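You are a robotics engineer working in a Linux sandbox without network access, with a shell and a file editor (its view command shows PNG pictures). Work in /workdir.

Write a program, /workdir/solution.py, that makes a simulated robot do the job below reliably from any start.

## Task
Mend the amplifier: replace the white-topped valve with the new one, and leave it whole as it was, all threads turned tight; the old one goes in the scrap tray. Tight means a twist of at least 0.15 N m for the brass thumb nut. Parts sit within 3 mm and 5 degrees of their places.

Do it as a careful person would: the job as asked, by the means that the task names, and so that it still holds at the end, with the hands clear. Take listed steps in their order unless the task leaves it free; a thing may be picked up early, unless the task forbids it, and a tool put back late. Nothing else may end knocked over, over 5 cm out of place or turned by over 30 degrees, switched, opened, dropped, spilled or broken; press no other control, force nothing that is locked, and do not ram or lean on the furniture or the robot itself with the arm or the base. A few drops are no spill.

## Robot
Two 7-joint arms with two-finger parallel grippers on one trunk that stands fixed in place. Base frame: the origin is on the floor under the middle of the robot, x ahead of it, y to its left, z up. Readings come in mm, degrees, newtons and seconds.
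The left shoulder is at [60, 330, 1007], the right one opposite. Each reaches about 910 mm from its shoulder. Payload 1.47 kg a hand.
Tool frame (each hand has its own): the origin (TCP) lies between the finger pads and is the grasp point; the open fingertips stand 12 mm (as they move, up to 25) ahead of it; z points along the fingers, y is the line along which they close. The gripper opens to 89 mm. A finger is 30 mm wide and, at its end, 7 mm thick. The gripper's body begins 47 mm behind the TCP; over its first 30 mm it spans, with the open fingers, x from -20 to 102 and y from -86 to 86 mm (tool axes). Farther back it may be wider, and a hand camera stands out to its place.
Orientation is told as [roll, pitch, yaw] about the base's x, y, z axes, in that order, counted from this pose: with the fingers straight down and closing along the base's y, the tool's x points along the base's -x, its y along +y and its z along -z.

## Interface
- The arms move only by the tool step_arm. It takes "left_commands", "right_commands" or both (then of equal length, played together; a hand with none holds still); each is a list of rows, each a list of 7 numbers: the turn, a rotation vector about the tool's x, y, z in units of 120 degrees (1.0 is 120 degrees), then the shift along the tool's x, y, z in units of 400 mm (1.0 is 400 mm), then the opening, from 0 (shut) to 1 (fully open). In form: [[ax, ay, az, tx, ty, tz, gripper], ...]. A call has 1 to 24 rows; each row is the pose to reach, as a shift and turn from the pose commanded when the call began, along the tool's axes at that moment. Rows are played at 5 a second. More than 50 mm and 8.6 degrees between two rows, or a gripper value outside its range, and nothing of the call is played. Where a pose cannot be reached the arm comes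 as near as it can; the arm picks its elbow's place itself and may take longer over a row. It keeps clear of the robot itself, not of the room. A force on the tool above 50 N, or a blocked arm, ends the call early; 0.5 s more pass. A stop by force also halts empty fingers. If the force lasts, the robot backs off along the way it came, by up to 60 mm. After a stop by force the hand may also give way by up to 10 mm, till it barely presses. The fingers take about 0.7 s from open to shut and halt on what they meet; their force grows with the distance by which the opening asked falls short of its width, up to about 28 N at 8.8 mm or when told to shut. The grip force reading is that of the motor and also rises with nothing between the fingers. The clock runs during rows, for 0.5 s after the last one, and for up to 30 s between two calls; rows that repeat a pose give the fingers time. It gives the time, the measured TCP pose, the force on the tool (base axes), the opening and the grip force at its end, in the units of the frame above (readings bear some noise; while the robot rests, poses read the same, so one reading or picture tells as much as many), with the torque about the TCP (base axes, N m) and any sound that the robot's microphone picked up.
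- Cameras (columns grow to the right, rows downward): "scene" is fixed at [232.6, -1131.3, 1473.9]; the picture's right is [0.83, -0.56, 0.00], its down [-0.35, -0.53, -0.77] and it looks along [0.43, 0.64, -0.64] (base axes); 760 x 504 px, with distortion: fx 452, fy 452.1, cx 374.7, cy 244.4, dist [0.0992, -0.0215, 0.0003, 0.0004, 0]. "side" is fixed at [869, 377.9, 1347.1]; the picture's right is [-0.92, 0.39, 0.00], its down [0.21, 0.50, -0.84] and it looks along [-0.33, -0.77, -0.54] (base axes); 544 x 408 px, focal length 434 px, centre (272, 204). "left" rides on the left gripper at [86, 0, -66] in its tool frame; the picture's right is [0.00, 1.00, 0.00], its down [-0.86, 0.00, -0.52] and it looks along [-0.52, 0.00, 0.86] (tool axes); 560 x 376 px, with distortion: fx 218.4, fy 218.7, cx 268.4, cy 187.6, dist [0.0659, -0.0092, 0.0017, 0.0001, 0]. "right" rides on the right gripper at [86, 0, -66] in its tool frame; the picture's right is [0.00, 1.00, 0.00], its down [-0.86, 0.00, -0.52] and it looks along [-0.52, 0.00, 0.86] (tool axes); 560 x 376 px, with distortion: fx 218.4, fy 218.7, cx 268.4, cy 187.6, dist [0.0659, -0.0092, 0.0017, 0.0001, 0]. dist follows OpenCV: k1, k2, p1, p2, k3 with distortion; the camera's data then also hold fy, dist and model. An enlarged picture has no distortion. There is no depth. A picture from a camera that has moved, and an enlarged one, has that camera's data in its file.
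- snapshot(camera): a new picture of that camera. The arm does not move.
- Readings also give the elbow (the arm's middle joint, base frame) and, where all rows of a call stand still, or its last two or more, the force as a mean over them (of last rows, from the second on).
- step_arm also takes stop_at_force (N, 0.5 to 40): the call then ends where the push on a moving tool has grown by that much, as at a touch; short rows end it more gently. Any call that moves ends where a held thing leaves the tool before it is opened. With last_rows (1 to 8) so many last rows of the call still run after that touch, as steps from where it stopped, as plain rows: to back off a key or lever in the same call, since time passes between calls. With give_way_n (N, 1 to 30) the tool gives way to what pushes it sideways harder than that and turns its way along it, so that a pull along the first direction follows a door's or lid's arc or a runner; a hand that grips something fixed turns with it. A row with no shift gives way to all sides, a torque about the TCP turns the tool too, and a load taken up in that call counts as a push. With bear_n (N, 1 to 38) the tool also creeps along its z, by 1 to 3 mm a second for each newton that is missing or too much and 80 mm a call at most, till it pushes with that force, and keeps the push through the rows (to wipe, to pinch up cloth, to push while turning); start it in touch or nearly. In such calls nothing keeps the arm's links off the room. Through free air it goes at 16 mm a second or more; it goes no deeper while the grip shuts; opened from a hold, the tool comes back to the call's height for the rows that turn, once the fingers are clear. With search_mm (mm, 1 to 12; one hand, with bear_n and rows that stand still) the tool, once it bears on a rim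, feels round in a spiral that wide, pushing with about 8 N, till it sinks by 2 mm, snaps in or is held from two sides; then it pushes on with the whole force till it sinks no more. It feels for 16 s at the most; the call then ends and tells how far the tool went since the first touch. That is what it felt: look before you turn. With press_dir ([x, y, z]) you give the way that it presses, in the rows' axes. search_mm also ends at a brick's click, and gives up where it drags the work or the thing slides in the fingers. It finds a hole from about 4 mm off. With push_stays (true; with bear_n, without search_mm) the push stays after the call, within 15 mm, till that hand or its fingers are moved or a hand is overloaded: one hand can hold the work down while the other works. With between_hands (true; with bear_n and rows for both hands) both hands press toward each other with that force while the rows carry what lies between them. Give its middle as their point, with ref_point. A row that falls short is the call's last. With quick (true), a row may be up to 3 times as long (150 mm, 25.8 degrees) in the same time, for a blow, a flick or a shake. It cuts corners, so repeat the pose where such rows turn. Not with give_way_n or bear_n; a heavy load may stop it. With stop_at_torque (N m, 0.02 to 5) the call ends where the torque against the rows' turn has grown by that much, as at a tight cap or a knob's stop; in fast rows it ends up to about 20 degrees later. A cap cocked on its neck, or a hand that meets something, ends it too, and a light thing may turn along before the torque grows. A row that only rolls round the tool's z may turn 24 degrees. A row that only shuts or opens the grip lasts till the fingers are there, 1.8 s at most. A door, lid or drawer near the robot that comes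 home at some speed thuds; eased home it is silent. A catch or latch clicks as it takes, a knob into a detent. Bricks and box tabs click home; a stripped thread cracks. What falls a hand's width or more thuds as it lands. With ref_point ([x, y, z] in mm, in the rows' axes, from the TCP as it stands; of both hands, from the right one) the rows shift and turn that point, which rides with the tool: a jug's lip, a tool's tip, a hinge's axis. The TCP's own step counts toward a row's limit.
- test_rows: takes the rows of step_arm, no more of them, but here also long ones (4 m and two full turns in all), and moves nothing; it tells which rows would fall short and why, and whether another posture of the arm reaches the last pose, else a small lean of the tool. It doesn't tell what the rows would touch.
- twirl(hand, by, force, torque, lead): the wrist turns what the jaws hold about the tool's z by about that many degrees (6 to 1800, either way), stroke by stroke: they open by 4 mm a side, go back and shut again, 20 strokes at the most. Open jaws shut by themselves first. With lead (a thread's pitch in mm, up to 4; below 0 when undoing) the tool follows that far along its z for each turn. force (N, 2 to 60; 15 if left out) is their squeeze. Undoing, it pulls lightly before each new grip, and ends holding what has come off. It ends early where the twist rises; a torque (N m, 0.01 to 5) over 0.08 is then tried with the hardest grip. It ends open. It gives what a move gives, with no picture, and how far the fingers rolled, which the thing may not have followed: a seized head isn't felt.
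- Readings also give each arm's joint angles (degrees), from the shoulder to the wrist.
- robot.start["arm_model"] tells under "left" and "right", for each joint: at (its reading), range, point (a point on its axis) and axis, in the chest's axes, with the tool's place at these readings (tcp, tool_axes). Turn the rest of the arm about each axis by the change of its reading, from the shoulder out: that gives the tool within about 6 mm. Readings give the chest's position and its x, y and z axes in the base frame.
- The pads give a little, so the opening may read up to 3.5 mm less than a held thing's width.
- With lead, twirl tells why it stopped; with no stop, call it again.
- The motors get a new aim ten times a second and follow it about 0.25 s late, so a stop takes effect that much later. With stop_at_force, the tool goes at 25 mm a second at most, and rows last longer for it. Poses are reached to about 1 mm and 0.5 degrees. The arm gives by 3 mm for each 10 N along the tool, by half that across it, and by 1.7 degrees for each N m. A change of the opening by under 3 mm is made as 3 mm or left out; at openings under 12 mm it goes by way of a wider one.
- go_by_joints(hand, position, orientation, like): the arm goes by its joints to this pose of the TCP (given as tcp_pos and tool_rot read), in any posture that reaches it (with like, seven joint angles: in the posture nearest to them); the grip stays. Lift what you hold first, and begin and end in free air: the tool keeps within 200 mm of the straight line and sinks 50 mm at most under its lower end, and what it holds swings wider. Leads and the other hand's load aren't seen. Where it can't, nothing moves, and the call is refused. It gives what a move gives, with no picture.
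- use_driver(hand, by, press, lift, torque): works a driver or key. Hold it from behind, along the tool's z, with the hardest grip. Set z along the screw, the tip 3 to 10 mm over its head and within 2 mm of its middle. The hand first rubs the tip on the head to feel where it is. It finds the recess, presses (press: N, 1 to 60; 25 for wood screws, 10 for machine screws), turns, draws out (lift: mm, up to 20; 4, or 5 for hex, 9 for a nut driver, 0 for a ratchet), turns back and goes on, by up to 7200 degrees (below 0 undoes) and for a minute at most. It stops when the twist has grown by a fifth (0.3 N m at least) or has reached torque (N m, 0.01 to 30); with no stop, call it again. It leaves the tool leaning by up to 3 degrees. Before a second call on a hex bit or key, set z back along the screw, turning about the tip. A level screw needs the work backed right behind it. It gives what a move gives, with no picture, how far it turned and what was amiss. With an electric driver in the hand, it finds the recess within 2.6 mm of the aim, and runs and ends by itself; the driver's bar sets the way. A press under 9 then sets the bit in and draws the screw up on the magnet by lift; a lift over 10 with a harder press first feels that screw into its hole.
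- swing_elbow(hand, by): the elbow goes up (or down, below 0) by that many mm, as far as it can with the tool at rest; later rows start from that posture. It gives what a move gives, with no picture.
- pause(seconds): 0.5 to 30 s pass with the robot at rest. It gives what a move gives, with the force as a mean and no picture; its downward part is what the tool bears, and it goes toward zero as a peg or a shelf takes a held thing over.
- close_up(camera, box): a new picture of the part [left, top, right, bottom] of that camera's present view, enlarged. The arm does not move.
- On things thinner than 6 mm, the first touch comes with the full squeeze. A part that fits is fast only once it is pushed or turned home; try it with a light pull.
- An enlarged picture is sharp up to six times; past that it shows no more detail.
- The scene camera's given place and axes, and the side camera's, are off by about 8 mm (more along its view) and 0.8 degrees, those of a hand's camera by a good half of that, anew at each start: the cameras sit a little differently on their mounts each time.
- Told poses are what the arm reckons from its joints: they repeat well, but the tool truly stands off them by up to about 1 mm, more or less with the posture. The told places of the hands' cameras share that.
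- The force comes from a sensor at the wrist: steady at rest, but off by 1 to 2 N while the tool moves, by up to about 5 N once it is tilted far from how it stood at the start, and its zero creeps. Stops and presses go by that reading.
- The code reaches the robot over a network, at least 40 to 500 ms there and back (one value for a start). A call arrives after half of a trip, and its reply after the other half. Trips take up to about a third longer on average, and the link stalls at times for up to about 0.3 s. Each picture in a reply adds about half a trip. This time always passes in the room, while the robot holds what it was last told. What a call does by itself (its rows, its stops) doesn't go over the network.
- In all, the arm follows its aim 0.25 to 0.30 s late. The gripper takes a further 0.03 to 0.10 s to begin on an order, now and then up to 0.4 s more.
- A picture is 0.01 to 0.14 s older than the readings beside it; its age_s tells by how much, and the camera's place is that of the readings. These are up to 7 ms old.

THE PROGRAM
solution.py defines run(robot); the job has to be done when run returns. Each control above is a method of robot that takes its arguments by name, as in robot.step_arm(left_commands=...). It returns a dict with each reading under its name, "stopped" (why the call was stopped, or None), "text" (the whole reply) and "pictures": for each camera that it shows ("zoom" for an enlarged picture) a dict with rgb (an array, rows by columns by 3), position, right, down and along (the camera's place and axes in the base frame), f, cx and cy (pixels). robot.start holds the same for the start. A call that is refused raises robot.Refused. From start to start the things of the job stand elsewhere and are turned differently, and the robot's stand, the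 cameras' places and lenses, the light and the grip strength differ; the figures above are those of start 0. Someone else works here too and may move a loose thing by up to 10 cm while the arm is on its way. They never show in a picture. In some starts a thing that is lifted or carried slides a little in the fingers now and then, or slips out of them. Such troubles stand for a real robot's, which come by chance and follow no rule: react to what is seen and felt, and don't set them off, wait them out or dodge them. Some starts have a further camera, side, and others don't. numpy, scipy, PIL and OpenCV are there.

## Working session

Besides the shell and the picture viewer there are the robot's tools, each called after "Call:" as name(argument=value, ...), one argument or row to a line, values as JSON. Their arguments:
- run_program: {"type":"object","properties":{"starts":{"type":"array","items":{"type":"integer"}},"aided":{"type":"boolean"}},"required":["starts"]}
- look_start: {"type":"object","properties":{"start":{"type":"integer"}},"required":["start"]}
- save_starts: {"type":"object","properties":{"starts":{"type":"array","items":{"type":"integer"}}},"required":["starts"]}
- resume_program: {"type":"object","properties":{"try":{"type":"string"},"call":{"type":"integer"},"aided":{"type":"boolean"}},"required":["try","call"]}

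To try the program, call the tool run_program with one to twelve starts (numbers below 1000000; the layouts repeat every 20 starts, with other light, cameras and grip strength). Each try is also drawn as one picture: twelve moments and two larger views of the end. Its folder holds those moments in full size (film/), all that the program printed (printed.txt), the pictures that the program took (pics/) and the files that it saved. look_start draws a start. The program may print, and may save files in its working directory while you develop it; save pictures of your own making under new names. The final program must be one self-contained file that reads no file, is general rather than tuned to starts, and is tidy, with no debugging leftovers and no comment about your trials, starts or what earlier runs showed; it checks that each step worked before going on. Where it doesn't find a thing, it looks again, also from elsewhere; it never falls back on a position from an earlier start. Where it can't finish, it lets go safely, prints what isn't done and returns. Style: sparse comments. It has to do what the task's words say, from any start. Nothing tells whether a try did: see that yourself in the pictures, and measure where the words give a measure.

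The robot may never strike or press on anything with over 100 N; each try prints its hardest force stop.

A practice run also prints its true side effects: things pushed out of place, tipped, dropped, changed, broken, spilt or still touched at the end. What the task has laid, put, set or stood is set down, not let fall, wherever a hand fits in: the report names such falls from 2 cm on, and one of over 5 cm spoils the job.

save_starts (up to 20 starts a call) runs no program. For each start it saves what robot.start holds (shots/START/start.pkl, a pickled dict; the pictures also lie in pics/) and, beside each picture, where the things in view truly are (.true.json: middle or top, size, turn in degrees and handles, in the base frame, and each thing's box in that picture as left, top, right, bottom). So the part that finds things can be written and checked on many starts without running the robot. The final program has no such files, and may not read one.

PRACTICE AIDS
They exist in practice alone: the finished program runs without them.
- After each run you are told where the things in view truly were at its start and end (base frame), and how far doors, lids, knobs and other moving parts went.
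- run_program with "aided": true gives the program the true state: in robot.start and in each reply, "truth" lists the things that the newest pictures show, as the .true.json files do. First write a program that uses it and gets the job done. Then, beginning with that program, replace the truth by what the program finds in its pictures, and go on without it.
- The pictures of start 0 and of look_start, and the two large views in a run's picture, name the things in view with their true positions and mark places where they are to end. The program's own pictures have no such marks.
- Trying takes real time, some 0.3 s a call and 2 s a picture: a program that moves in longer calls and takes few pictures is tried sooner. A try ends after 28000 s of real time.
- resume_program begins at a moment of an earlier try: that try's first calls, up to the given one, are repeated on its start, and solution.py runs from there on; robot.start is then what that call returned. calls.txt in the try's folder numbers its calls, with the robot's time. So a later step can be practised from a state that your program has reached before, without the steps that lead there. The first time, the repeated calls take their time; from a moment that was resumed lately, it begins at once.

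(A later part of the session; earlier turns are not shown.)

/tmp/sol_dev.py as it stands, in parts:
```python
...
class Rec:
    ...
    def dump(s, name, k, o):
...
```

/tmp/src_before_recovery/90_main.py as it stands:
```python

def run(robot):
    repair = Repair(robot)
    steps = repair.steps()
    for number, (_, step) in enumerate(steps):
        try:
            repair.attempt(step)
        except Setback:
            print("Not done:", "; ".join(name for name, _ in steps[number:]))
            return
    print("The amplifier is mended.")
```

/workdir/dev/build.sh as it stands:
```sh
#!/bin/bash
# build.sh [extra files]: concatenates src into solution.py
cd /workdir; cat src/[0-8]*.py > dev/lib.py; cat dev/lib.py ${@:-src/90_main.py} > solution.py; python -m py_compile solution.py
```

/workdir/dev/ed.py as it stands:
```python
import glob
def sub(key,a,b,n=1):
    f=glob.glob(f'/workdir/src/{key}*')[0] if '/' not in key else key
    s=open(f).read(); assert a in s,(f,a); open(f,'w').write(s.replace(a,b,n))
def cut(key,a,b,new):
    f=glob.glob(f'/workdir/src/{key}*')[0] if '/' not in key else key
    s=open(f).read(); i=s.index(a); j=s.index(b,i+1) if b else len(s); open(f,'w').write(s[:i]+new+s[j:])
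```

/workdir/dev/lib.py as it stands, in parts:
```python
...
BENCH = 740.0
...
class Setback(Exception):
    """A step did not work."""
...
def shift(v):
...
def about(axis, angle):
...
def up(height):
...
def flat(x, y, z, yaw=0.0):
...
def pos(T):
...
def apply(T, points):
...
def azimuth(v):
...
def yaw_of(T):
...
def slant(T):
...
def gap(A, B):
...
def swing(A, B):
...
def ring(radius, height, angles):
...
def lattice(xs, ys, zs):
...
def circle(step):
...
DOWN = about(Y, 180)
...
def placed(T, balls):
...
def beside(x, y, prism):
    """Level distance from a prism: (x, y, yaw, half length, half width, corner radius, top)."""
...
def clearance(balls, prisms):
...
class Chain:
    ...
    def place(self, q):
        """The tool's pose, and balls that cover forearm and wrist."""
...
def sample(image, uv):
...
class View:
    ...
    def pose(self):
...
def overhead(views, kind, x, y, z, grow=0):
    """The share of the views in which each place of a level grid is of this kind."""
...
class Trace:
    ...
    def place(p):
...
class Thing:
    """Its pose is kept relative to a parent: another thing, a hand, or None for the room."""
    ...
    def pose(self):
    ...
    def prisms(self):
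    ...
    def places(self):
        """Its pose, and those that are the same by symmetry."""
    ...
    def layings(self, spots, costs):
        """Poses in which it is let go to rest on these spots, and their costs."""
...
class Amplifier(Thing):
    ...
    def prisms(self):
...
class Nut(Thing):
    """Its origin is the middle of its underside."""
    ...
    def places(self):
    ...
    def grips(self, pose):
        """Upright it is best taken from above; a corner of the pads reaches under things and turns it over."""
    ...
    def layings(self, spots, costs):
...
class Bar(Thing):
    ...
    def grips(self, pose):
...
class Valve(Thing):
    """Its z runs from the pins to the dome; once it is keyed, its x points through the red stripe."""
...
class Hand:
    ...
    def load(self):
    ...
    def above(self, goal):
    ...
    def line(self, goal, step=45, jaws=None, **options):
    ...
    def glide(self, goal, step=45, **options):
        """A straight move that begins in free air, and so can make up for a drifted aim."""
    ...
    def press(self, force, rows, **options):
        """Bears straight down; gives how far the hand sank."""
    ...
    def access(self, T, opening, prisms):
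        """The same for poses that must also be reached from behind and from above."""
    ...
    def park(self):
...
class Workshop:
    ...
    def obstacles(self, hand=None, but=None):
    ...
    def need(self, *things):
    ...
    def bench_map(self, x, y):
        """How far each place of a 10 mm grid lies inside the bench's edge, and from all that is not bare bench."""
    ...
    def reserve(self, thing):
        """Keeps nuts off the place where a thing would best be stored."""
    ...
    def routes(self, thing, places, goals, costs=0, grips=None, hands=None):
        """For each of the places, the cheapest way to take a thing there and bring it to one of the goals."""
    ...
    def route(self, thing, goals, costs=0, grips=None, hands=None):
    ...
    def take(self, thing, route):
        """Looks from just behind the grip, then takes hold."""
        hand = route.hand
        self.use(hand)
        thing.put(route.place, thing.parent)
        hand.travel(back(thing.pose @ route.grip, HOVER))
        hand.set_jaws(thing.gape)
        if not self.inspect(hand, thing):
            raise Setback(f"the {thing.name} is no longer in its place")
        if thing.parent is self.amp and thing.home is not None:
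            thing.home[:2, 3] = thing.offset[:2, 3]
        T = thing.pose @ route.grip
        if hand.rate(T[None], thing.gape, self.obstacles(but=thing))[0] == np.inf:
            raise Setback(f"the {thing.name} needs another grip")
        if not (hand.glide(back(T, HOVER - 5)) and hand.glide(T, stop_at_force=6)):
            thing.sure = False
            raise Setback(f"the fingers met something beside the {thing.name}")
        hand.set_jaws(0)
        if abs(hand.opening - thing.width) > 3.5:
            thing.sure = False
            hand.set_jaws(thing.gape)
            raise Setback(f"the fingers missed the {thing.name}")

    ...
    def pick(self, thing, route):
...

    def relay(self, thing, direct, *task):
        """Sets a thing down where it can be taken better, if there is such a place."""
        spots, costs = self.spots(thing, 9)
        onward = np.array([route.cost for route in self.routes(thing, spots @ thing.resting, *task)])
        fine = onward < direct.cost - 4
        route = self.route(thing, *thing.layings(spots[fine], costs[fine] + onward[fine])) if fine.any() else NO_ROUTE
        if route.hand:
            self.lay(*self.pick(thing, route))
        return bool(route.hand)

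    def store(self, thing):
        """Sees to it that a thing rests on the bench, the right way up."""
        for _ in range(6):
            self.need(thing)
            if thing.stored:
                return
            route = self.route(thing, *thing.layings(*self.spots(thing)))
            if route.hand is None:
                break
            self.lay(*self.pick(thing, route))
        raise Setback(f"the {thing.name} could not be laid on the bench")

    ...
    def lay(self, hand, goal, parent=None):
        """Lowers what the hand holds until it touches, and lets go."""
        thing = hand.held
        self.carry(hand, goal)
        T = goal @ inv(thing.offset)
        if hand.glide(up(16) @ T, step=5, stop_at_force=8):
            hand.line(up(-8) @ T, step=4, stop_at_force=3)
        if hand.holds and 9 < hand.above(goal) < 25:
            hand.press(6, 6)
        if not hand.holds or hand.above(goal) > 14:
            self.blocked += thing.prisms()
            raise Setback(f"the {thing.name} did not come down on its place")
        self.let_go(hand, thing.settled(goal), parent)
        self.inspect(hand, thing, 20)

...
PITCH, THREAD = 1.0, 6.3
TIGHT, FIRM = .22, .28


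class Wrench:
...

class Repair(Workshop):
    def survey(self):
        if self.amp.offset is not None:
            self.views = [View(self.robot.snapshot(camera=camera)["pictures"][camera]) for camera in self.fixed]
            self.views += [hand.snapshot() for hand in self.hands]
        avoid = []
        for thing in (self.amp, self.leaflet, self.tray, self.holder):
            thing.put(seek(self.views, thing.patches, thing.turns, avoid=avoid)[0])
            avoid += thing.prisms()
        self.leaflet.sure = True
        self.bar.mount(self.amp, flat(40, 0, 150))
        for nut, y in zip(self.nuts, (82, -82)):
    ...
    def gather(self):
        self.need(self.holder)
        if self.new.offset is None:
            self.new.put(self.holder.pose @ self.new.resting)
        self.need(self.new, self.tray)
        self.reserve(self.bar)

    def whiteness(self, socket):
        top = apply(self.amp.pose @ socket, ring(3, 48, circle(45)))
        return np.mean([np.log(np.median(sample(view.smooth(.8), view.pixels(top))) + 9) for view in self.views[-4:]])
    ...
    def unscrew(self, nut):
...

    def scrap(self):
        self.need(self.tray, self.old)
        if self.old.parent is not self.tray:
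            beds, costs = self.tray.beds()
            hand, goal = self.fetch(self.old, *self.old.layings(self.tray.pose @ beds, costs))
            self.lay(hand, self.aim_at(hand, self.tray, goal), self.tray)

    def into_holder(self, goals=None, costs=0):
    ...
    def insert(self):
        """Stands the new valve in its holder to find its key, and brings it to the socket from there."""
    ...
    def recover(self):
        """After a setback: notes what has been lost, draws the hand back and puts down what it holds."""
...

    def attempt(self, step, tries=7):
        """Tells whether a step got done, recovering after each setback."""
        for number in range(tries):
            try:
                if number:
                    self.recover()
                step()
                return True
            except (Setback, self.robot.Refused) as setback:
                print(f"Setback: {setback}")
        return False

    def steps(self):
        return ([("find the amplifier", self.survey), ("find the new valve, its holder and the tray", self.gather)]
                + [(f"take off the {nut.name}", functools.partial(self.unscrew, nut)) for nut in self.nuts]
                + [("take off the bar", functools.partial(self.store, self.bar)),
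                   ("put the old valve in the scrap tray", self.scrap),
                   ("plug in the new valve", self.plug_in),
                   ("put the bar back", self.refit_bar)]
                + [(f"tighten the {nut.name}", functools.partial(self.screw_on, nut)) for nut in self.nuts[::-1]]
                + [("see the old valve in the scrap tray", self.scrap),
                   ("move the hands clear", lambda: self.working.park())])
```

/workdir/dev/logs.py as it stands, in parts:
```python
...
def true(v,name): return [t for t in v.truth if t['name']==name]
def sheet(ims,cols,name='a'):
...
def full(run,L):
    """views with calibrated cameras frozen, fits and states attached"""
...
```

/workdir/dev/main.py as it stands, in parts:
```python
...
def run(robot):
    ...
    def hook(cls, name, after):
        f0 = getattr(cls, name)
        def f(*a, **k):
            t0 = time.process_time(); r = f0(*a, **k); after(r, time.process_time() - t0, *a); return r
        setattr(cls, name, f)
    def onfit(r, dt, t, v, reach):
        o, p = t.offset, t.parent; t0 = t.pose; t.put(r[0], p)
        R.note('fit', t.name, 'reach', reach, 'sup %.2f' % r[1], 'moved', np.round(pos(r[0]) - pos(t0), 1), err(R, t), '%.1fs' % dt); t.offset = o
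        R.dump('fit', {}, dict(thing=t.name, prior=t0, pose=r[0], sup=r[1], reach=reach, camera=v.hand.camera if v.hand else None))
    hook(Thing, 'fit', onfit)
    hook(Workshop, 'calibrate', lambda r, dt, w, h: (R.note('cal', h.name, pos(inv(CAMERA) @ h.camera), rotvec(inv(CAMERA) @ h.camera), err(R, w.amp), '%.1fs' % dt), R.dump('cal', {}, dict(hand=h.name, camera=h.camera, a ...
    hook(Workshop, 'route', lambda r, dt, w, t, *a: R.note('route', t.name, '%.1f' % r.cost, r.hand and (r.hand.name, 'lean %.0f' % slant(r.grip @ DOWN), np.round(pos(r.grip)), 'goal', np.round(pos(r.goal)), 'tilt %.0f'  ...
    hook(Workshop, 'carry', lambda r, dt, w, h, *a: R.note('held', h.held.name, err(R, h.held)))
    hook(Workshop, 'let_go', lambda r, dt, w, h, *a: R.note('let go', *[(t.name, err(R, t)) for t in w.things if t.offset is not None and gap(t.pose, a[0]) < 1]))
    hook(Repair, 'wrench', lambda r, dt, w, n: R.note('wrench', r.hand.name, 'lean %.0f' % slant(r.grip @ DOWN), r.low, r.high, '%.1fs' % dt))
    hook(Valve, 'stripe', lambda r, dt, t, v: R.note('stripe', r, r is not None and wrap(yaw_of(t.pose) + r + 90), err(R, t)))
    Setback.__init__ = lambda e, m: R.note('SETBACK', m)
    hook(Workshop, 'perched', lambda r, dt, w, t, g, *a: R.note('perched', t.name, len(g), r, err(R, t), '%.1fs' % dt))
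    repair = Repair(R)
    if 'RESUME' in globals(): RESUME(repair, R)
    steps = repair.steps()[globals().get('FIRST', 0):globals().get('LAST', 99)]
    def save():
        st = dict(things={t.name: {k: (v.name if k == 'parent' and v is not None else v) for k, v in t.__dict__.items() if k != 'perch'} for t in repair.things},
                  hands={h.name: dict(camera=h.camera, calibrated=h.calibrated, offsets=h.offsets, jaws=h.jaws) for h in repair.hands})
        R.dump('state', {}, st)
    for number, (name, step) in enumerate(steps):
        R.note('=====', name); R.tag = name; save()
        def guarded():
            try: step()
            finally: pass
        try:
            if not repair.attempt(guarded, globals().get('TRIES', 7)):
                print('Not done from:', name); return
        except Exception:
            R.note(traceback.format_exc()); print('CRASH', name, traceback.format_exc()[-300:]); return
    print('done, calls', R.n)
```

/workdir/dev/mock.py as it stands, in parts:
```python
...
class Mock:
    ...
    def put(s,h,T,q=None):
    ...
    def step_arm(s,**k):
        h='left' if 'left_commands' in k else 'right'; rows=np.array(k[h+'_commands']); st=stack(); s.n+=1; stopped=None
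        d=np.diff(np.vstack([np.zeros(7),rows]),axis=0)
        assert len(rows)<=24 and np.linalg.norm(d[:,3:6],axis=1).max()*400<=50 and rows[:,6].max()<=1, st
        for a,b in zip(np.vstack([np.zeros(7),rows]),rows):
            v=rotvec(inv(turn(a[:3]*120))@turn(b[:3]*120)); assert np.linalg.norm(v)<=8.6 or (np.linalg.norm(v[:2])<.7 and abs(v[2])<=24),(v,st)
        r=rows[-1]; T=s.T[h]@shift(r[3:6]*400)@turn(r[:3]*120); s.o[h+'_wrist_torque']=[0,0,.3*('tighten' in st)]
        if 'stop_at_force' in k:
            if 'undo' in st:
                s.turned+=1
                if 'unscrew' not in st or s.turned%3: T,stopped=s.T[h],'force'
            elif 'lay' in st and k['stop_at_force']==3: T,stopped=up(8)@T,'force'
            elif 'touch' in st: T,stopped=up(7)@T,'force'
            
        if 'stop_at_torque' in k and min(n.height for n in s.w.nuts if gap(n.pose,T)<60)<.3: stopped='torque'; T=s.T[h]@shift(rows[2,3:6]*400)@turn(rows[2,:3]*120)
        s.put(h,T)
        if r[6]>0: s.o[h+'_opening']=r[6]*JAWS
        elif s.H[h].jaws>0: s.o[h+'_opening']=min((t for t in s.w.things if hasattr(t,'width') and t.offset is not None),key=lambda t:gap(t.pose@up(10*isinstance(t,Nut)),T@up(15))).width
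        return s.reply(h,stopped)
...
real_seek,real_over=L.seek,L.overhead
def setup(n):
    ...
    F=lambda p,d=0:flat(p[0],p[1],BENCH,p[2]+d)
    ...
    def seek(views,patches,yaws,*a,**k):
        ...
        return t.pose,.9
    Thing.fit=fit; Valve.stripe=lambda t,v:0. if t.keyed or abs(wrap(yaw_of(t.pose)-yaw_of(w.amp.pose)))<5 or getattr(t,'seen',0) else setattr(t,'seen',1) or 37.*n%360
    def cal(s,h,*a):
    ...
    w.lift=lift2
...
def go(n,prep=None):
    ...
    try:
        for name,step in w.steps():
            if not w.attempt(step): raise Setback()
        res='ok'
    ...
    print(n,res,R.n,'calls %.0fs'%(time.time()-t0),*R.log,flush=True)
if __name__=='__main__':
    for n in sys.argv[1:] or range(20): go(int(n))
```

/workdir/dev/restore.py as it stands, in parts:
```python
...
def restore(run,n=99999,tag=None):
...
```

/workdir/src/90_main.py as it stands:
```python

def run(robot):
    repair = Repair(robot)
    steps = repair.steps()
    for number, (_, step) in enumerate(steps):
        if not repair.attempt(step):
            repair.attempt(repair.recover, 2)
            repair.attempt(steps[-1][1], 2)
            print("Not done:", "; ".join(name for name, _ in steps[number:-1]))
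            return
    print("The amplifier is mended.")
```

```bash
cd /workdir; cat > /tmp/e.py <<'E'
import sys; sys.path.insert(0,'dev')
from ed import *
cut('70','    def steps(self):','','''    def steps(self):
        """A nut that has fallen out of reach may wait until the bar and the old valve are out of the way."""
        def for_nuts(name, action, vital, nuts=self.nuts):
            return [Step(name.format(nut.name), functools.partial(action, nut), vital) for nut in nuts]

        return [Step("find the amplifier", self.survey),
                Step("find the new valve, its holder and the tray", self.gather),
                *for_nuts("take off the {}", self.unscrew, False),
                Step("take off the bar", self.take_off_bar),
                Step("put the old valve in the scrap tray", self.scrap),
                *for_nuts("have the {} at hand", self.store, False),
                Step("plug in the new valve", self.plug_in),
                Step("put the bar back", self.refit_bar),
                *for_nuts("tighten the {}", self.screw_on, True, self.nuts[::-1]),
                Step("see the old valve in the scrap tray", self.scrap)]

    def clear_off(self):
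        if self.working:
            self.working.park()
''')
sub('70','''    def scrap(self):''','''    def take_off_bar(self):
        for nut in self.nuts:
            if nut.parent is self.amp:
                self.unscrew(nut)
        self.store(self.bar)

    def scrap(self):''')
sub('70','''TIGHT, FIRM = .22, .28
''','''TIGHT, FIRM = .22, .28
Step = collections.namedtuple("Step", "name action vital", defaults=[True])
''')
cut('70','''    def attempt(self, step, tries=7):''','    def steps(self)','''    def attempt(self, action, tries=7):
        """Tells whether an action got done, recovering after each setback."""
        for _ in range(tries):
            try:
                if self.upset:
                    self.recover()
                self.upset = False
                action()
                return True
            except (Setback, self.robot.Refused) as setback:
                self.upset = True
                print(f"Setback: {setback}")
        return False

''')
sub('70','''class Repair(Workshop):
''','''class Repair(Workshop):
    upset = False

''')
open('src/90_main.py','w').write('''

def run(robot):
    repair = Repair(robot)
    left = repair.steps()
    while left and (repair.attempt(left[0].action) or not left[0].vital):
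        left.pop(0)
    undone = [step.name for step in left] + ["move the hands clear"] * (not repair.attempt(repair.clear_off))
    print(f"Not done: {'; '.join(undone)}." if undone else "The amplifier is mended.")
''')
sub('dev/main.py','''    steps = repair.steps()[globals()''','''    steps = (repair.steps() + [Step('clear', repair.clear_off)])[globals()''')
sub('dev/main.py','for number, (name, step) in enumerate(steps):','for number, (name, step, vital) in enumerate(steps):')
sub('dev/main.py','''globals().get('TRIES', 7)):
                print('Not done from:', name); return''','''globals().get('TRIES', 7)):
                print('Not done:', name)
                if vital: return''')
sub('dev/main.py','''    hook(Thing, 'fit', onfit)
''','''    fit0 = Workshop.confirm
    def confirm(w, t, v, reach=7):
        f0 = t.fit
        def f(v, reach):
            t0 = time.process_time(); r = f0(v, reach); onfit(r, time.process_time() - t0, t, v, reach); return r
        t.fit = f
        try: return fit0(w, t, v, reach)
        finally: del t.fit
    Workshop.confirm = confirm
    hook(Nut, 'fit', lambda r, dt, t, v, reach: reach == 14 and onfit(r, dt, t, v, reach))
''')
sub('dev/mock.py','''        for name,step in w.steps():
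            if not w.attempt(step): raise Setback()''','''        for name,step,vital in w.steps()+[Step('clear',w.clear_off)]:
            if not w.attempt(step) and vital: raise Setback()''')
sub('dev/mock.py','Thing.fit=fit;','Thing.fit=Nut.fit=Valve.fit=fit;')
E
python /tmp/e.py; dev/build.sh; cat > dev/mk_bare.py <<'E'
import sys; sys.path.insert(0,'/workdir/dev')
from restore import *
out={}
x, y = np.meshgrid(np.arange(-200, 1200, 10.), np.arange(-1200, 1200, 10.), indexing="ij")
ims=[]
for n in range(20):
    w=restore(('021_start%d' if n<12 else '022_start%d')%(n+20),tag='take off the first nut')
    bare=overhead(w.views,'bench',x,y,BENCH)>.45
    inland,_=w.bench_map(x,y)
    hole=np.min([beside(x,y,p) for t in (w.amp,w.tray,w.holder,w.new) for p in t.prisms()],0)<45
    out[n]=(bare|hole)&(inland>0)
    ims.append(cv2.resize(np.uint8(out[n]*100+bare*100)[50:][::-1,::-1],None,fx=2,fy=2))
pickle.dump(out,open('/workdir/dev/bare.pkl','wb')); sheet(ims,4)
E
python dev/mk_bare.py
```

```text
(no output)
```

View /workdir/dev/a.png

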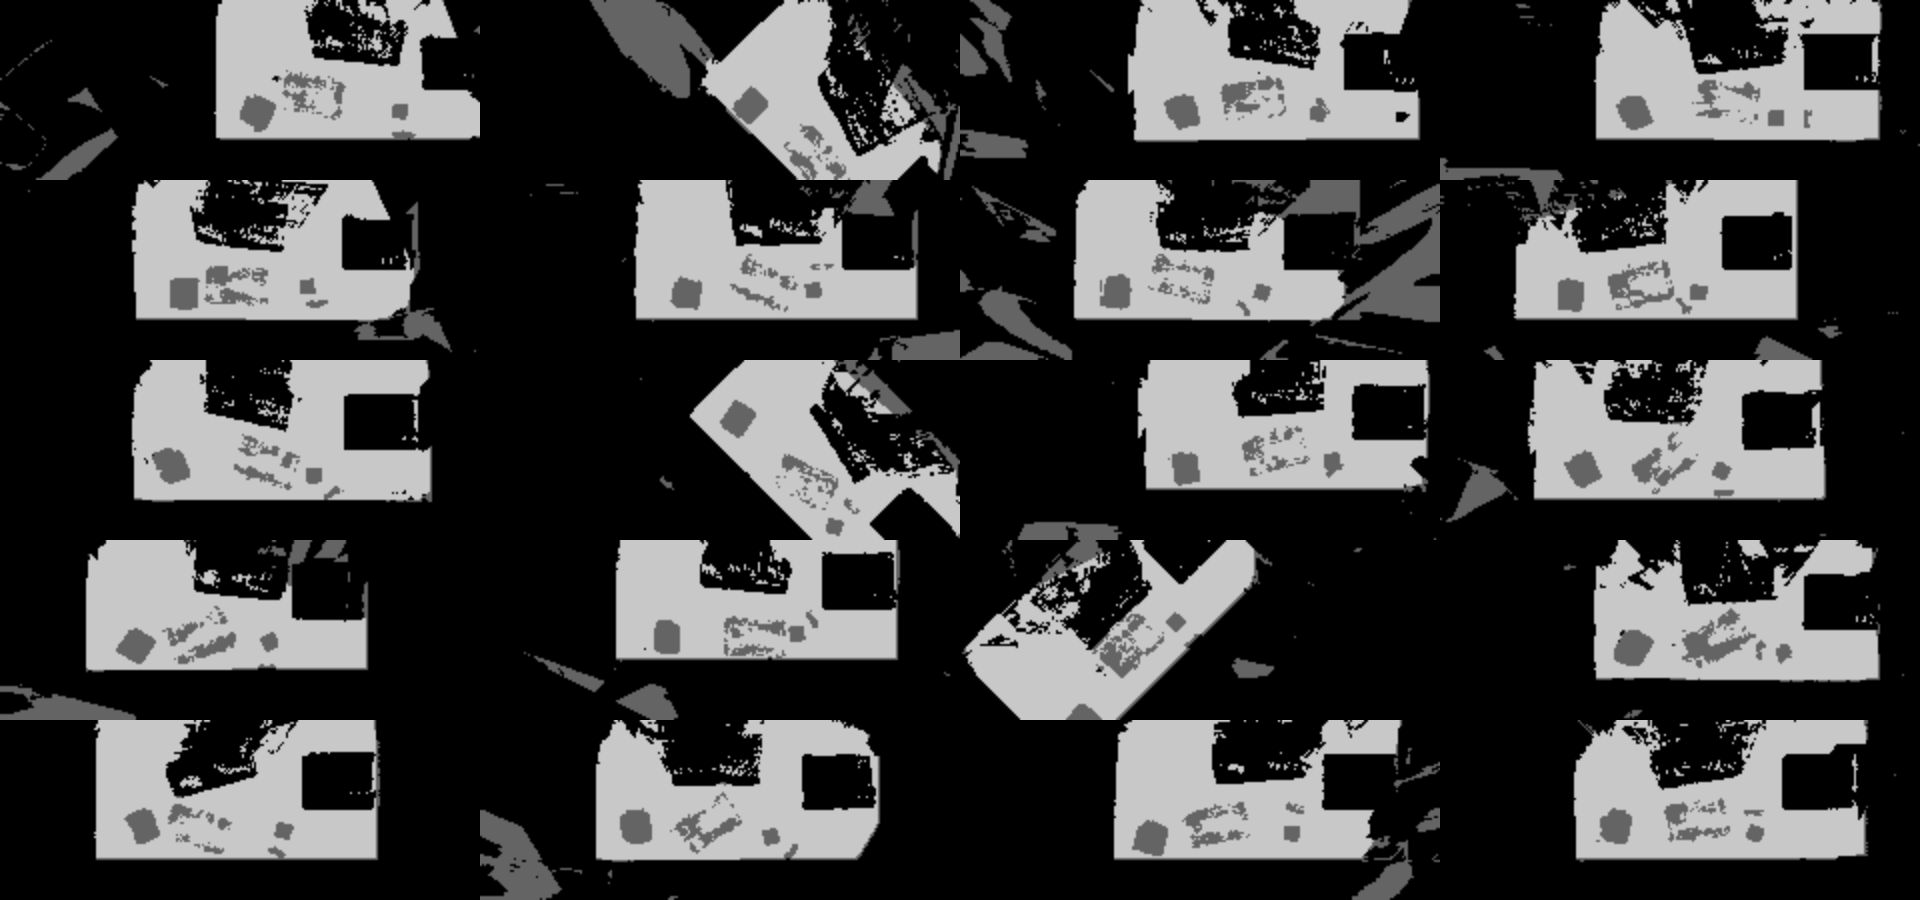

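```bash
cd /workdir; grep -h "lay<.*'_force': 3" runs/02[012]*/trace.txt | awk '{s=($0 ~ /stopped/)?"stop":"nostop"; print $5,s}' | sed 's/<[a-z_]*<[a-z_]*<.* / /' | sort | uniq -c; grep -h -A2 "lay<.*'_force': 3} *$" runs/02[012]*/trace.txt | cut -c1-170 | head -20
cat > dev/mock2.py <<'E'
"""planning under disturbances: mock2.py MODE seed0 seed1;  MODE in plain, shift, move, drop"""
import sys,io,contextlib; sys.path.insert(0,'/workdir/dev')
from mock import *
BARE=pickle.load(open('/workdir/dev/bare.pkl','rb'))
GX,GY=np.meshgrid(np.arange(-200,1200,10.),np.arange(-1200,1200,10.),indexing='ij')
def ghost(t,T):
    g=copy.copy(t); g.put(T); g.propped=False; return g
def foot(t,T):
    if len(t.balls) and not isinstance(t,Amplifier): return placed(T,t.balls)*[1,1,0,1]
    p=np.vstack([apply(flat(x,y,0,a),lattice(np.linspace(-hx,hx,5),np.linspace(-hy,hy,7),[0])) for x,y,a,hx,hy,r,_ in ghost(t,T).prisms()])
    return np.c_[p,np.full(len(p),3.)]
def play(mode,seed):
    n=seed%20; rng=np.random.default_rng(seed); R,w=setup(n); notes=[]
    inland=10*cv2.distanceTransform(np.uint8(BARE[n]),cv2.DIST_L2,5)
    def truth(t): return R.true[t] if t in R.true else t.pose if t.offset is not None else None
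    def others(t): return [p for o in w.things if o is not t and not o.in_hand and truth(o) is not None and (o in R.true or o.parent is None) for p in ghost(o,truth(o)).prisms()]
    def free(t,T,m):
        b=foot(t,T); return clearance(b,others(t))>m and (sample(inland,(b[:,1::-1]+[1200,200])/10)-b[:,3]).min()>0
    def nudge(t,r,a,m=12):
        T0=truth(t)
        for _ in range(200):
            T=shift(ring(rng.uniform(r/2.5,r),0,rng.uniform(0,360)))@shift(pos(T0))@about(Z,rng.uniform(-a,a))@shift(-pos(T0))@T0
            if free(t,T,m): R.true[t]=T; return True
    nudge(w.amp,4,1.5,0)
    if mode=='shift':
        nudge(w.amp,25,8)
        for t in (w.tray,w.holder,w.new): nudge(t,80,40)
    first=dict(R.true); bare=BARE[n].copy()
    for t,T in first.items(): bare&=np.min([beside(GX,GY,p) for p in ghost(t,T).prisms()],0)>(14 if t is w.amp else 5)
    L.overhead=lambda views,kind,x,*a,**k: bare.astype(np.float32) if kind=='bench' and x.shape==bare.shape else real_over([v for v in views if v.rgb.any()],kind,x,*a,**k)
    def seek(views,patches,yaws,area=None,*a,**k):
        for t,T in R.true.items():
            if t.patches is patches and not (isinstance(t,Nut) and t.sure):
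                x,y,z=pos(T) if not isinstance(t,Nut) else apply(T,[[0,0,6.5]])[0]
                if area and not(area[0]<x<area[1] and area[2]<y<area[3]): break
                return flat(x,y,BENCH,azimuth(T[:3,2]) if isinstance(t,Valve) else yaw_of(T)),.9
        return real_seek(views,patches,yaws,*a,**k) if area is None else (np.eye(4),0)
    L.seek=seek
    def fit(t,v,reach):
        if t in R.true and t.parent is None:
            near=gap(R.true[t],t.pose)<reach+(16 if reach>10 else 3) or isinstance(t,Nut) and reach>10 and np.linalg.norm(pos(R.true[t]-t.pose)[:2])<25
            return (R.true[t],.9) if near else (t.pose,.1)
        return t.pose,.9
    Thing.fit=Nut.fit=Valve.fit=fit; w.perched=lambda *a:False
    take0,carry0=w.take,w.carry; left=[2]
    def take(t,route):
        if mode=='move' and t.parent is None and left[0] and rng.random()<.4 and nudge(t,100,20): left[0]-=1; notes.append('MOVED '+t.name)
        take0(t,route)
    def carry(h,goal,*a):
        t=h.held
        if mode=='drop' and left[0] and rng.random()<.25:
            for _ in range(300):
                p=pos(t.pose)+rng.random()*(pos(goal)-pos(t.pose))+rng.normal(0,30,3); k=rng.integers(3)
                if isinstance(t,Nut): T=flat(*p[:2],BENCH,rng.uniform(0,360))@[np.eye(4),up(11.5)@about(Y,90),up(13)@DOWN][k]
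                else: T=flat(*p[:2],BENCH,rng.uniform(0,360) if isinstance(t,Valve) else yaw_of(t.pose)+rng.normal(0,20))@t.resting
                if free(t,T,2):
                    left[0]-=1; R.true[t]=T; h.opening=R.o[h.name+'_opening']=0.; h.jaws=0
                    notes.append('DROP %s %s tilt %.0f gap %.0f'%(t.name,np.round(pos(T)[:2]),slant(T),clearance(foot(t,T),others(t)))); raise Setback('dropped')
        carry0(h,goal,*a)
    w.take,w.carry=take,carry
    t0=time.time(); out=io.StringIO(); res='ok'
    try:
        with contextlib.redirect_stdout(out):
            for name,step,vital in w.steps()+[Step('clear',w.clear_off)]:
                if not w.attempt(step,5) and vital: res='FAILED '+name; break
    except Exception: res='CRASH '+name+traceback.format_exc()[-700:]
    sb=collections.Counter(l[9:] for l in out.getvalue().splitlines() if 'dropped' not in l and 'no longer' not in l)
    print(mode,seed,'L%d'%n,res,R.n,'%.0fs'%(time.time()-t0),*R.log,notes or '',dict(sb) or '',flush=True); Workshop.lift=LIFT
    return R,w
LIFT=Workshop.lift
if __name__=='__main__':
    for s in range(int(sys.argv[2]),int(sys.argv[3])): play(sys.argv[1],s)
E
export OMP_NUM_THREADS=1 OPENBLAS_NUM_THREADS=1; (python dev/mock2.py plain 0 10 > /tmp/m1.txt 2>&1 &  python dev/mock2.py plain 10 20 > /tmp/m2.txt 2>&1; wait); cat /tmp/m1.txt /tmp/m2.txt | cut -c1-250
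```

```text
      3 lay stop
     17 lay<scrap stop
     17 lay<store stop
      6 lay<store<bar stop
      1 lay<store<screw_on stop
     33 lay<store<unscrew stop
plain 0 L0 ok 330 58s unreach@cal<use<observer fR0 sR0 bR0 oR20 nR90 nR35 nR16 bR0 sR0 fR0  
plain 1 L1 FAILED plug in the new valve 174 40s fR0 sR0 bR0 oR20  {'the new valve needs another grip': 5}
/workdir/dev/lib.py:948: UserWarning: Gimbal lock detected. Setting third angle to zero since it is not possible to uniquely determine all angles.
  self.read(self.robot.step_arm(**{f"{self.name}_commands": rows}, **options))
plain 2 L2 ok 313 51s unreach@cal<use<observer fR0 sR0 bR10 oR20 nR90 nR0 bR10 sR0 fR0  
plain 3 L3 ok 313 55s unreach@cal<use<observer fR0 sR0 bR0 oR20 nR35 nR0 bR0 sR0 fR0  
plain 4 L4 ok 324 72s unreach@cal<use<observer fR0 sL0 bL0 oL20 nR65 nR0 bL0 sL0 fR0  
plain 5 L5 ok 320 44s fR0 sR0 bR0 oR30 nR65 nR0 bR0 sR0 fR0  
plain 6 L6 ok 322 49s unreach@cal<use<observer fL0 sL0 bL0 oL10 nR35 nR8 bL0 sL0 fL0  
plain 7 L7 ok 333 47s unreach@cal<use<observer fL0 sL0 bL0 oL10 nL130 nR65 nL8 bL0 sL0 fL0  
plain 8 L8 ok 317 35s unreach@cal<use<observer fR0 sR0 bR0 oL20 nR65 nR0 bR0 sR0 fR0  
plain 9 L9 ok 308 40s fR0 sR0 bR0 oR10 nR65 nR0 bR0 sR0 fR0  
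plain 10 L10 ok 348 57s unreach@cal<use<observer fR0 sR0 bR10 oR30 nR78 nR65 nR8 nR8 bR10 sR0 fR0  
plain 11 L11 ok 429 78s unreach@cal<use<observer fR12 sL0 bR10 oL10 nR65 nR0 nR8 bR10 sL0 fR12  
plain 12 L12 ok 342 60s unreach@cal<use<observer fL0 sL0 bL10 oL20 nR65 nR0 nL24 bL10 sL0 fL0  
plain 13 L13 FAILED plug in the new valve 168 52s fR0 sR0 bR0 oL30  {'no hand can bring the new valve where it belongs': 5}
plain 14 L14 ok 350 70s unreach@cal<use<observer fL0 sL0 bL0 oL10 nL110 nL65 nL24 nL16 bL0 sL0 fL0  
plain 15 L15 ok 316 54s fR0 sR0 bR0 oR10 nR35 nR0 bR0 sR0 fR0  
plain 16 L16 ok 323 40s unreach@cal<use<observer fL0 sL0 bL10 oL10 nR65 nR16 bL10 sL0 fL0  
plain 17 L17 ok 384 37s unreach@cal<use<observer fR8 sL0 bR0 oL20 nR65 nR8 bR0 sL0 fR8  
/workdir/dev/lib.py:948: UserWarning: Gimbal lock detected. Setting third angle to zero since it is not possible to uniquely determine all angles.
  self.read(self.robot.step_arm(**{f"{self.name}_commands": rows}, **options))
plain 18 L18 ok 313 43s unreach@cal<use<observer fR0 sR0 bR0 oL20 nR90 nR0 bR0 sR0 fR0  
plain 19 L19 ok 313 40s fR0 sR0 bR0 oL20 nR65 nR0 bR0 sR0 fR0  
```

```bash
cd /workdir; cat > /tmp/a.py <<'E'
import sys; sys.path.insert(0,'/workdir/dev')
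from mock2 import *
import restore as RS
np.set_printoptions(precision=1, suppress=True, linewidth=170)
for n,run in ((1,'021_start21'),(13,'022_start33')):
    R,w=setup(n); w2=RS.restore(run,tag='plug in the new valve')
    print(LAY[n]); print('mock',pos(R.true[w.new]),R.true[w.new][:3,2],'real',pos(w2.new.pose),w2.new.pose[:3,2],w2.new.propped,pos(w2.holder.pose))
    goals = w2.holder.pose @ flat(0, 0, 59.75, circle(10))
    r=w2.route(w2.new,goals); print(r.cost)
    P,e=w2.new.grips(w2.new.pose)
    for h in w2.hands:
        c=h.access(w2.new.places()[:,None]@P,43,w2.obstacles(but=w2.new)); print(h.name,np.isfinite(c).sum(),[round(float(slant(p@DOWN))) for p in P[np.isfinite(c).any(0)]])
E
python /tmp/a.py; grep "^# route new\|^# fit new" runs/022_start33/trace.txt | head -8 | cut -c1-150
```

```text
{'amp': (405.0, -480.0, -141.0), 'tray': (659.0, -165.0, -133.0), 'holder': (250.0, -646.0, -135.0), 'new': (191.0, -714.0, -137.0)}
mock [ 191.  -714.   755.3] [-0.7  0.7 -0. ] real [ 190.8 -713.7  754.9] [-0.6  0.8 -0. ] True [ 250.  -645.7  740. ]
11.951313603013844
left 0 []
right 74 [45, 78, 78, 78, 78, 78, 78, 78, 78, 78, 78, 78, 78, 78, 78, 90, 90, 90, 90, 90, 90, 90, 90, 90, 90, 90, 90, 110, 110, 110, 110, 110, 110, 110, 110, 110, 110, 110, 110, 130, 130, 130, 130, 130, 130]
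{'amp': (702.0, -179.0, -90.0), 'tray': (700.0, 252.0, -93.0), 'holder': (725.0, -389.0, -84.0), 'new': (792.0, -463.0, 130.0)}
mock [ 792.  -463.   755.3] [ 0.8  0.6 -0. ] real [ 791.9 -462.3  755.3] [ 0.8  0.6 -0. ] False [ 725.4 -389.4  740. ]
inf
left 0 []
right 27 [110, 110, 110, 110, 110, 110, 110, 110, 110, 110, 110, 110, 110, 110, 110, 110, 130, 130, 130, 130, 130, 130, 130, 130, 130, 130, 130]
# fit new valve reach 14 sup 0.81 moved [ 1.5  0.1 -0. ] err [-0.1 -0.3  0.3] yaw -45.0/130.0 tilt 91.3/92 0.9s
# fit new valve reach 3 sup 0.81 moved [ 0.  0. -0.] err [-0.1 -0.3  0.3] yaw -45.0/130.0 tilt 91.3/92 0.3s
# route new valve inf None 0.0s
# route new valve 12.9 ('right', 'lean 110', array([-16.,  -0.,  -2.]), 'goal', array([ 690., -490.,  755.]), 'tilt 91') 0.5s
# fit new valve reach 7 sup 0.78 moved [ 0.6 -0.4 -0. ] err [ 0.5 -0.6  0.3] yaw -45.0/130.0 tilt 91.3/92 0.2s
# fit new valve reach 20 sup 0.83 moved [-0.3 -0.3 -0. ] err [-0.3  0.7  0.3] yaw -180.0/6.0 tilt 91.3/92 0.5s
# route new valve 2.6 ('right', 'lean 65', array([-17.,  -0.,  12.]), 'goal', array([ 725., -389.,  800.]), 'tilt 0') 0.1s
# fit new valve reach 7 sup 0.80 moved [-0.1  1.7  0. ] err [-0.4  2.4  0.3] yaw -180.0/6.0 tilt 91.3/92 0.3s
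```

```bash
cd /workdir; python - <<'E'
import sys; sys.path.insert(0,'dev')
from ed import *
sub('dev/mock2.py','''            return (R.true[t],.9) if near''','''            T=R.true[t]@about(Z,circle(1) if isinstance(t,(Nut,Valve)) and reach<10 else [0])
            return (T[swing(T,t.pose).argmin()],.9) if near''')
E
cat > /tmp/a.py <<'E'
import sys; sys.path.insert(0,'/workdir/dev')
from mock2 import *
np.set_printoptions(precision=1, suppress=True, linewidth=170)
R,w=play('plain',13)
for t in w.things: print(t.name,pos(t.pose),round(float(yaw_of(t.pose))))
goals = w.holder.pose @ flat(0, 0, 59.75, circle(10)); thing=w.new
for count in (9,30):
    spots,costs=w.spots(thing,count)
    onward=np.array([r.cost for r in w.routes(thing,spots@thing.resting,goals)])
    fine=onward<np.inf
    print(count,len(spots),fine.sum(),np.unique(pos(spots[fine])[:,:2],axis=0).tolist(),w.route(thing,*thing.layings(spots[fine],costs[fine]+onward[fine])).cost)
P,e=thing.grips(thing.pose); h=w.hands[1]
c=h.access(thing.places()[:,None]@P,43,w.obstacles(but=thing)); print(np.isfinite(c).sum())
E
python /tmp/a.py
```

```text
plain 13 L13 FAILED plug in the new valve 168 37s fR0 sR0 bR0 oL30  {'no hand can bring the new valve where it belongs': 5}
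amplifier [ 702. -179.  740.] -180
leaflet [1015. -115.  740.] 176
scrap tray [700. 252. 740.] -3
valve holder [ 725. -389.  740.] -84
socket [ 662. -215.  840.] -180
bar [ 680. -600.  752.] -180
first nut [740.  60. 740.] 0
second nut [660.  40. 740.] 0
old valve [700.  252.  759.3] 87
sound valve [ 662. -143.  840.] -180
new valve [ 792.  -463.   755.3] -140
9 111 20 [[660.0, -800.0], [700.0, 120.0], [720.0, -740.0], [740.0, -700.0], [740.0, 120.0], [760.0, -660.0], [760.0, -620.0], [760.0, -580.0], [780.0, 140.0], [800.0, -560.0], [800.0, -520.0], [820.0, -360.0]] inf
30 348 38 [[660.0, -800.0], [700.0, 120.0], [720.0, -740.0], [720.0, 120.0], [740.0, -700.0], [740.0, -600.0], [740.0, -560.0], [740.0, 120.0], [760.0, -660.0], [760.0, -640.0], [760.0, -620.0], [760.0, -580.0], [760.0, 120.0], [780.0, -600.0], [780.0, -560.0], [780.0, 140.0], [800.0, -560.0], [800.0, -520.0], [800.0, 140.0], [820.0, -360.0], [820.0, 160.0]] inf
29
```

```bash
cd /workdir; cat > /tmp/e.py <<'E'
import sys; sys.path.insert(0,'dev')
from ed import *
cut('60','    def relay(self','    def store(self','''    def relay(self, thing, direct, *task):
        """Sets a thing down where it can be taken better, or on the way to such a place."""
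        spots, costs = self.spots(thing, 9)
        for _ in range(2):
            onward = np.array([route.cost for route in self.routes(thing, spots @ thing.resting, *task)])
            fine = onward < direct.cost - 4
            if not fine.any():
                break
            task = thing.layings(spots[fine], costs[fine] + onward[fine])
            route = self.route(thing, *task)
            if route.hand:
                self.lay(*self.pick(thing, route))
                return True
        return False

''')
sub('60','''        if hand.glide(up(16) @ T, step=5, stop_at_force=8):
            hand.line(up(-8) @ T, step=4, stop_at_force=3)
        if hand.holds and 9 < hand.above(goal) < 25:
            hand.press(6, 6)
        if not hand.holds or hand.above(goal) > 14:''','''        free = hand.glide(up(16) @ T, step=5, stop_at_force=8) and hand.line(up(-16) @ T, step=4, stop_at_force=3)
        if hand.holds and 9 < hand.above(goal) < 25:
            hand.press(6, 6)
        if free or not hand.holds or hand.above(goal) > 14:''')
sub('70','''        self.need(self.new, self.tray)
        self.reserve(self.bar)
''','''        self.need(self.new, self.tray)
        if self.new.parent is not self.holder:
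            self.into_holder()
        self.reserve(self.bar)
''')
sub('70','find the new valve, its holder and the tray','stand the new valve in its holder')
sub('dev/mock.py','''T,stopped=up(8)@T,'force\'''','''T,stopped=up(16)@T,'force\'''')
E
python /tmp/e.py; dev/build.sh; cat > dev/m2.sh <<'E'
#!/bin/bash
# m2.sh mode a b
cd /workdir; export OMP_NUM_THREADS=1 OPENBLAS_NUM_THREADS=1; m=$((($2+$3)/2))
python -W ignore dev/mock2.py $1 $2 $m > /tmp/m_$1_1.txt 2>&1 & python -W ignore dev/mock2.py $1 $m $3 > /tmp/m_$1_2.txt 2>&1; wait
cat /tmp/m_$1_1.txt /tmp/m_$1_2.txt | sed 's/unreach@cal<use<observer//g' > /tmp/m_$1.txt
E
chmod +x dev/m2.sh; dev/m2.sh plain 0 20; cut -c1-200 /tmp/m_plain.txt
```

```text
plain 0 L0 ok 352 54s  nR90 nR65 fR0 sR0 bR0 oR20 nR16 nR16 bR0 sR0 fR0  
plain 1 L1 ok 307 46s nR35 fR0 sR0 bR0 oR20 nR0 bR0 sR0 fR0  
plain 2 L2 ok 316 33s  nR90 fR0 sR0 bR10 oR20 nR0 bR10 sR0 fR0  
plain 3 L3 ok 314 31s  nR35 fR0 sR0 bR0 oR20 nR0 bR0 sR0 fR0  
plain 4 L4 ok 317 42s  nR65 fR0 sL0 bR0 oL10 nR0 bR0 sL0 fR0  
plain 5 L5 ok 319 46s nR65 fR0 sR0 bR0 oR30 nR0 bR0 sR0 fR0  
plain 6 L6 ok 324 44s  nR35 fL0 sL0 bL0 oL10 nR8 bL0 sL0 fL0  
plain 7 L7 ok 338 43s  nL130 nR65 fL0 sL0 bL0 oL10 nL8 bL0 sL0 fL0  
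plain 8 L8 ok 318 44s  nR65 fR0 sR0 bR0 oL20 nR0 bR0 sR0 fR0  
plain 9 L9 ok 311 42s nR65 fR0 sR0 bR0 oR10 nR0 bR0 sR0 fR0  
plain 10 L10 ok 328 49s  nR90 nR78 fR0 sR0 bR10 oR30 nR8 bR10 sR0 fR0  
plain 11 L11 ok 430 62s  nR65 fR12 sL0 bR10 oL10 nR0 nR8 bR10 sL0 fR12  
plain 12 L12 ok 344 50s  nR65 fL0 sL0 bL10 oL20 nR0 nL24 bL10 sL0 fL0  
plain 13 L13 ok 351 39s nR110 nR65 fR0 sR0 bR0 oL30 nR0 bR0 sR0 fL8 fR0  
plain 14 L14 ok 351 55s  nL110 nL65 fL0 sL0 bL0 oL10 nL24 nL16 bL0 sL0 fL0  
plain 15 L15 ok 321 41s nR35 fR0 sR0 bR0 oR10 nR0 bR0 sR0 fR0  
plain 16 L16 ok 321 31s  nR65 fL0 sL0 bL20 oL10 nR16 bL20 sL0 fL0  
plain 17 L17 ok 389 37s  nR65 fR8 sL0 bR0 oL20 nR8 bR0 sL0 fR8  
plain 18 L18 ok 317 42s  nR90 fR0 sR0 bR0 oR20 nR0 bR0 sR0 fR0  
plain 19 L19 ok 316 35s nR65 fR0 sR0 bR0 oL20 nR0 bR0 sR0 fR0  
```

```bash
cd /workdir; dev/build.sh dev/rec.py dev/main.py dev/opt.py; cat dev/opt.py; cp dev/lib.py /tmp/lib_023.py; (dev/m2.sh shift 100 140; dev/m2.sh drop 200 240) > /dev/null 2>&1 &
sleep 1
```

```text
TRIES=5
```

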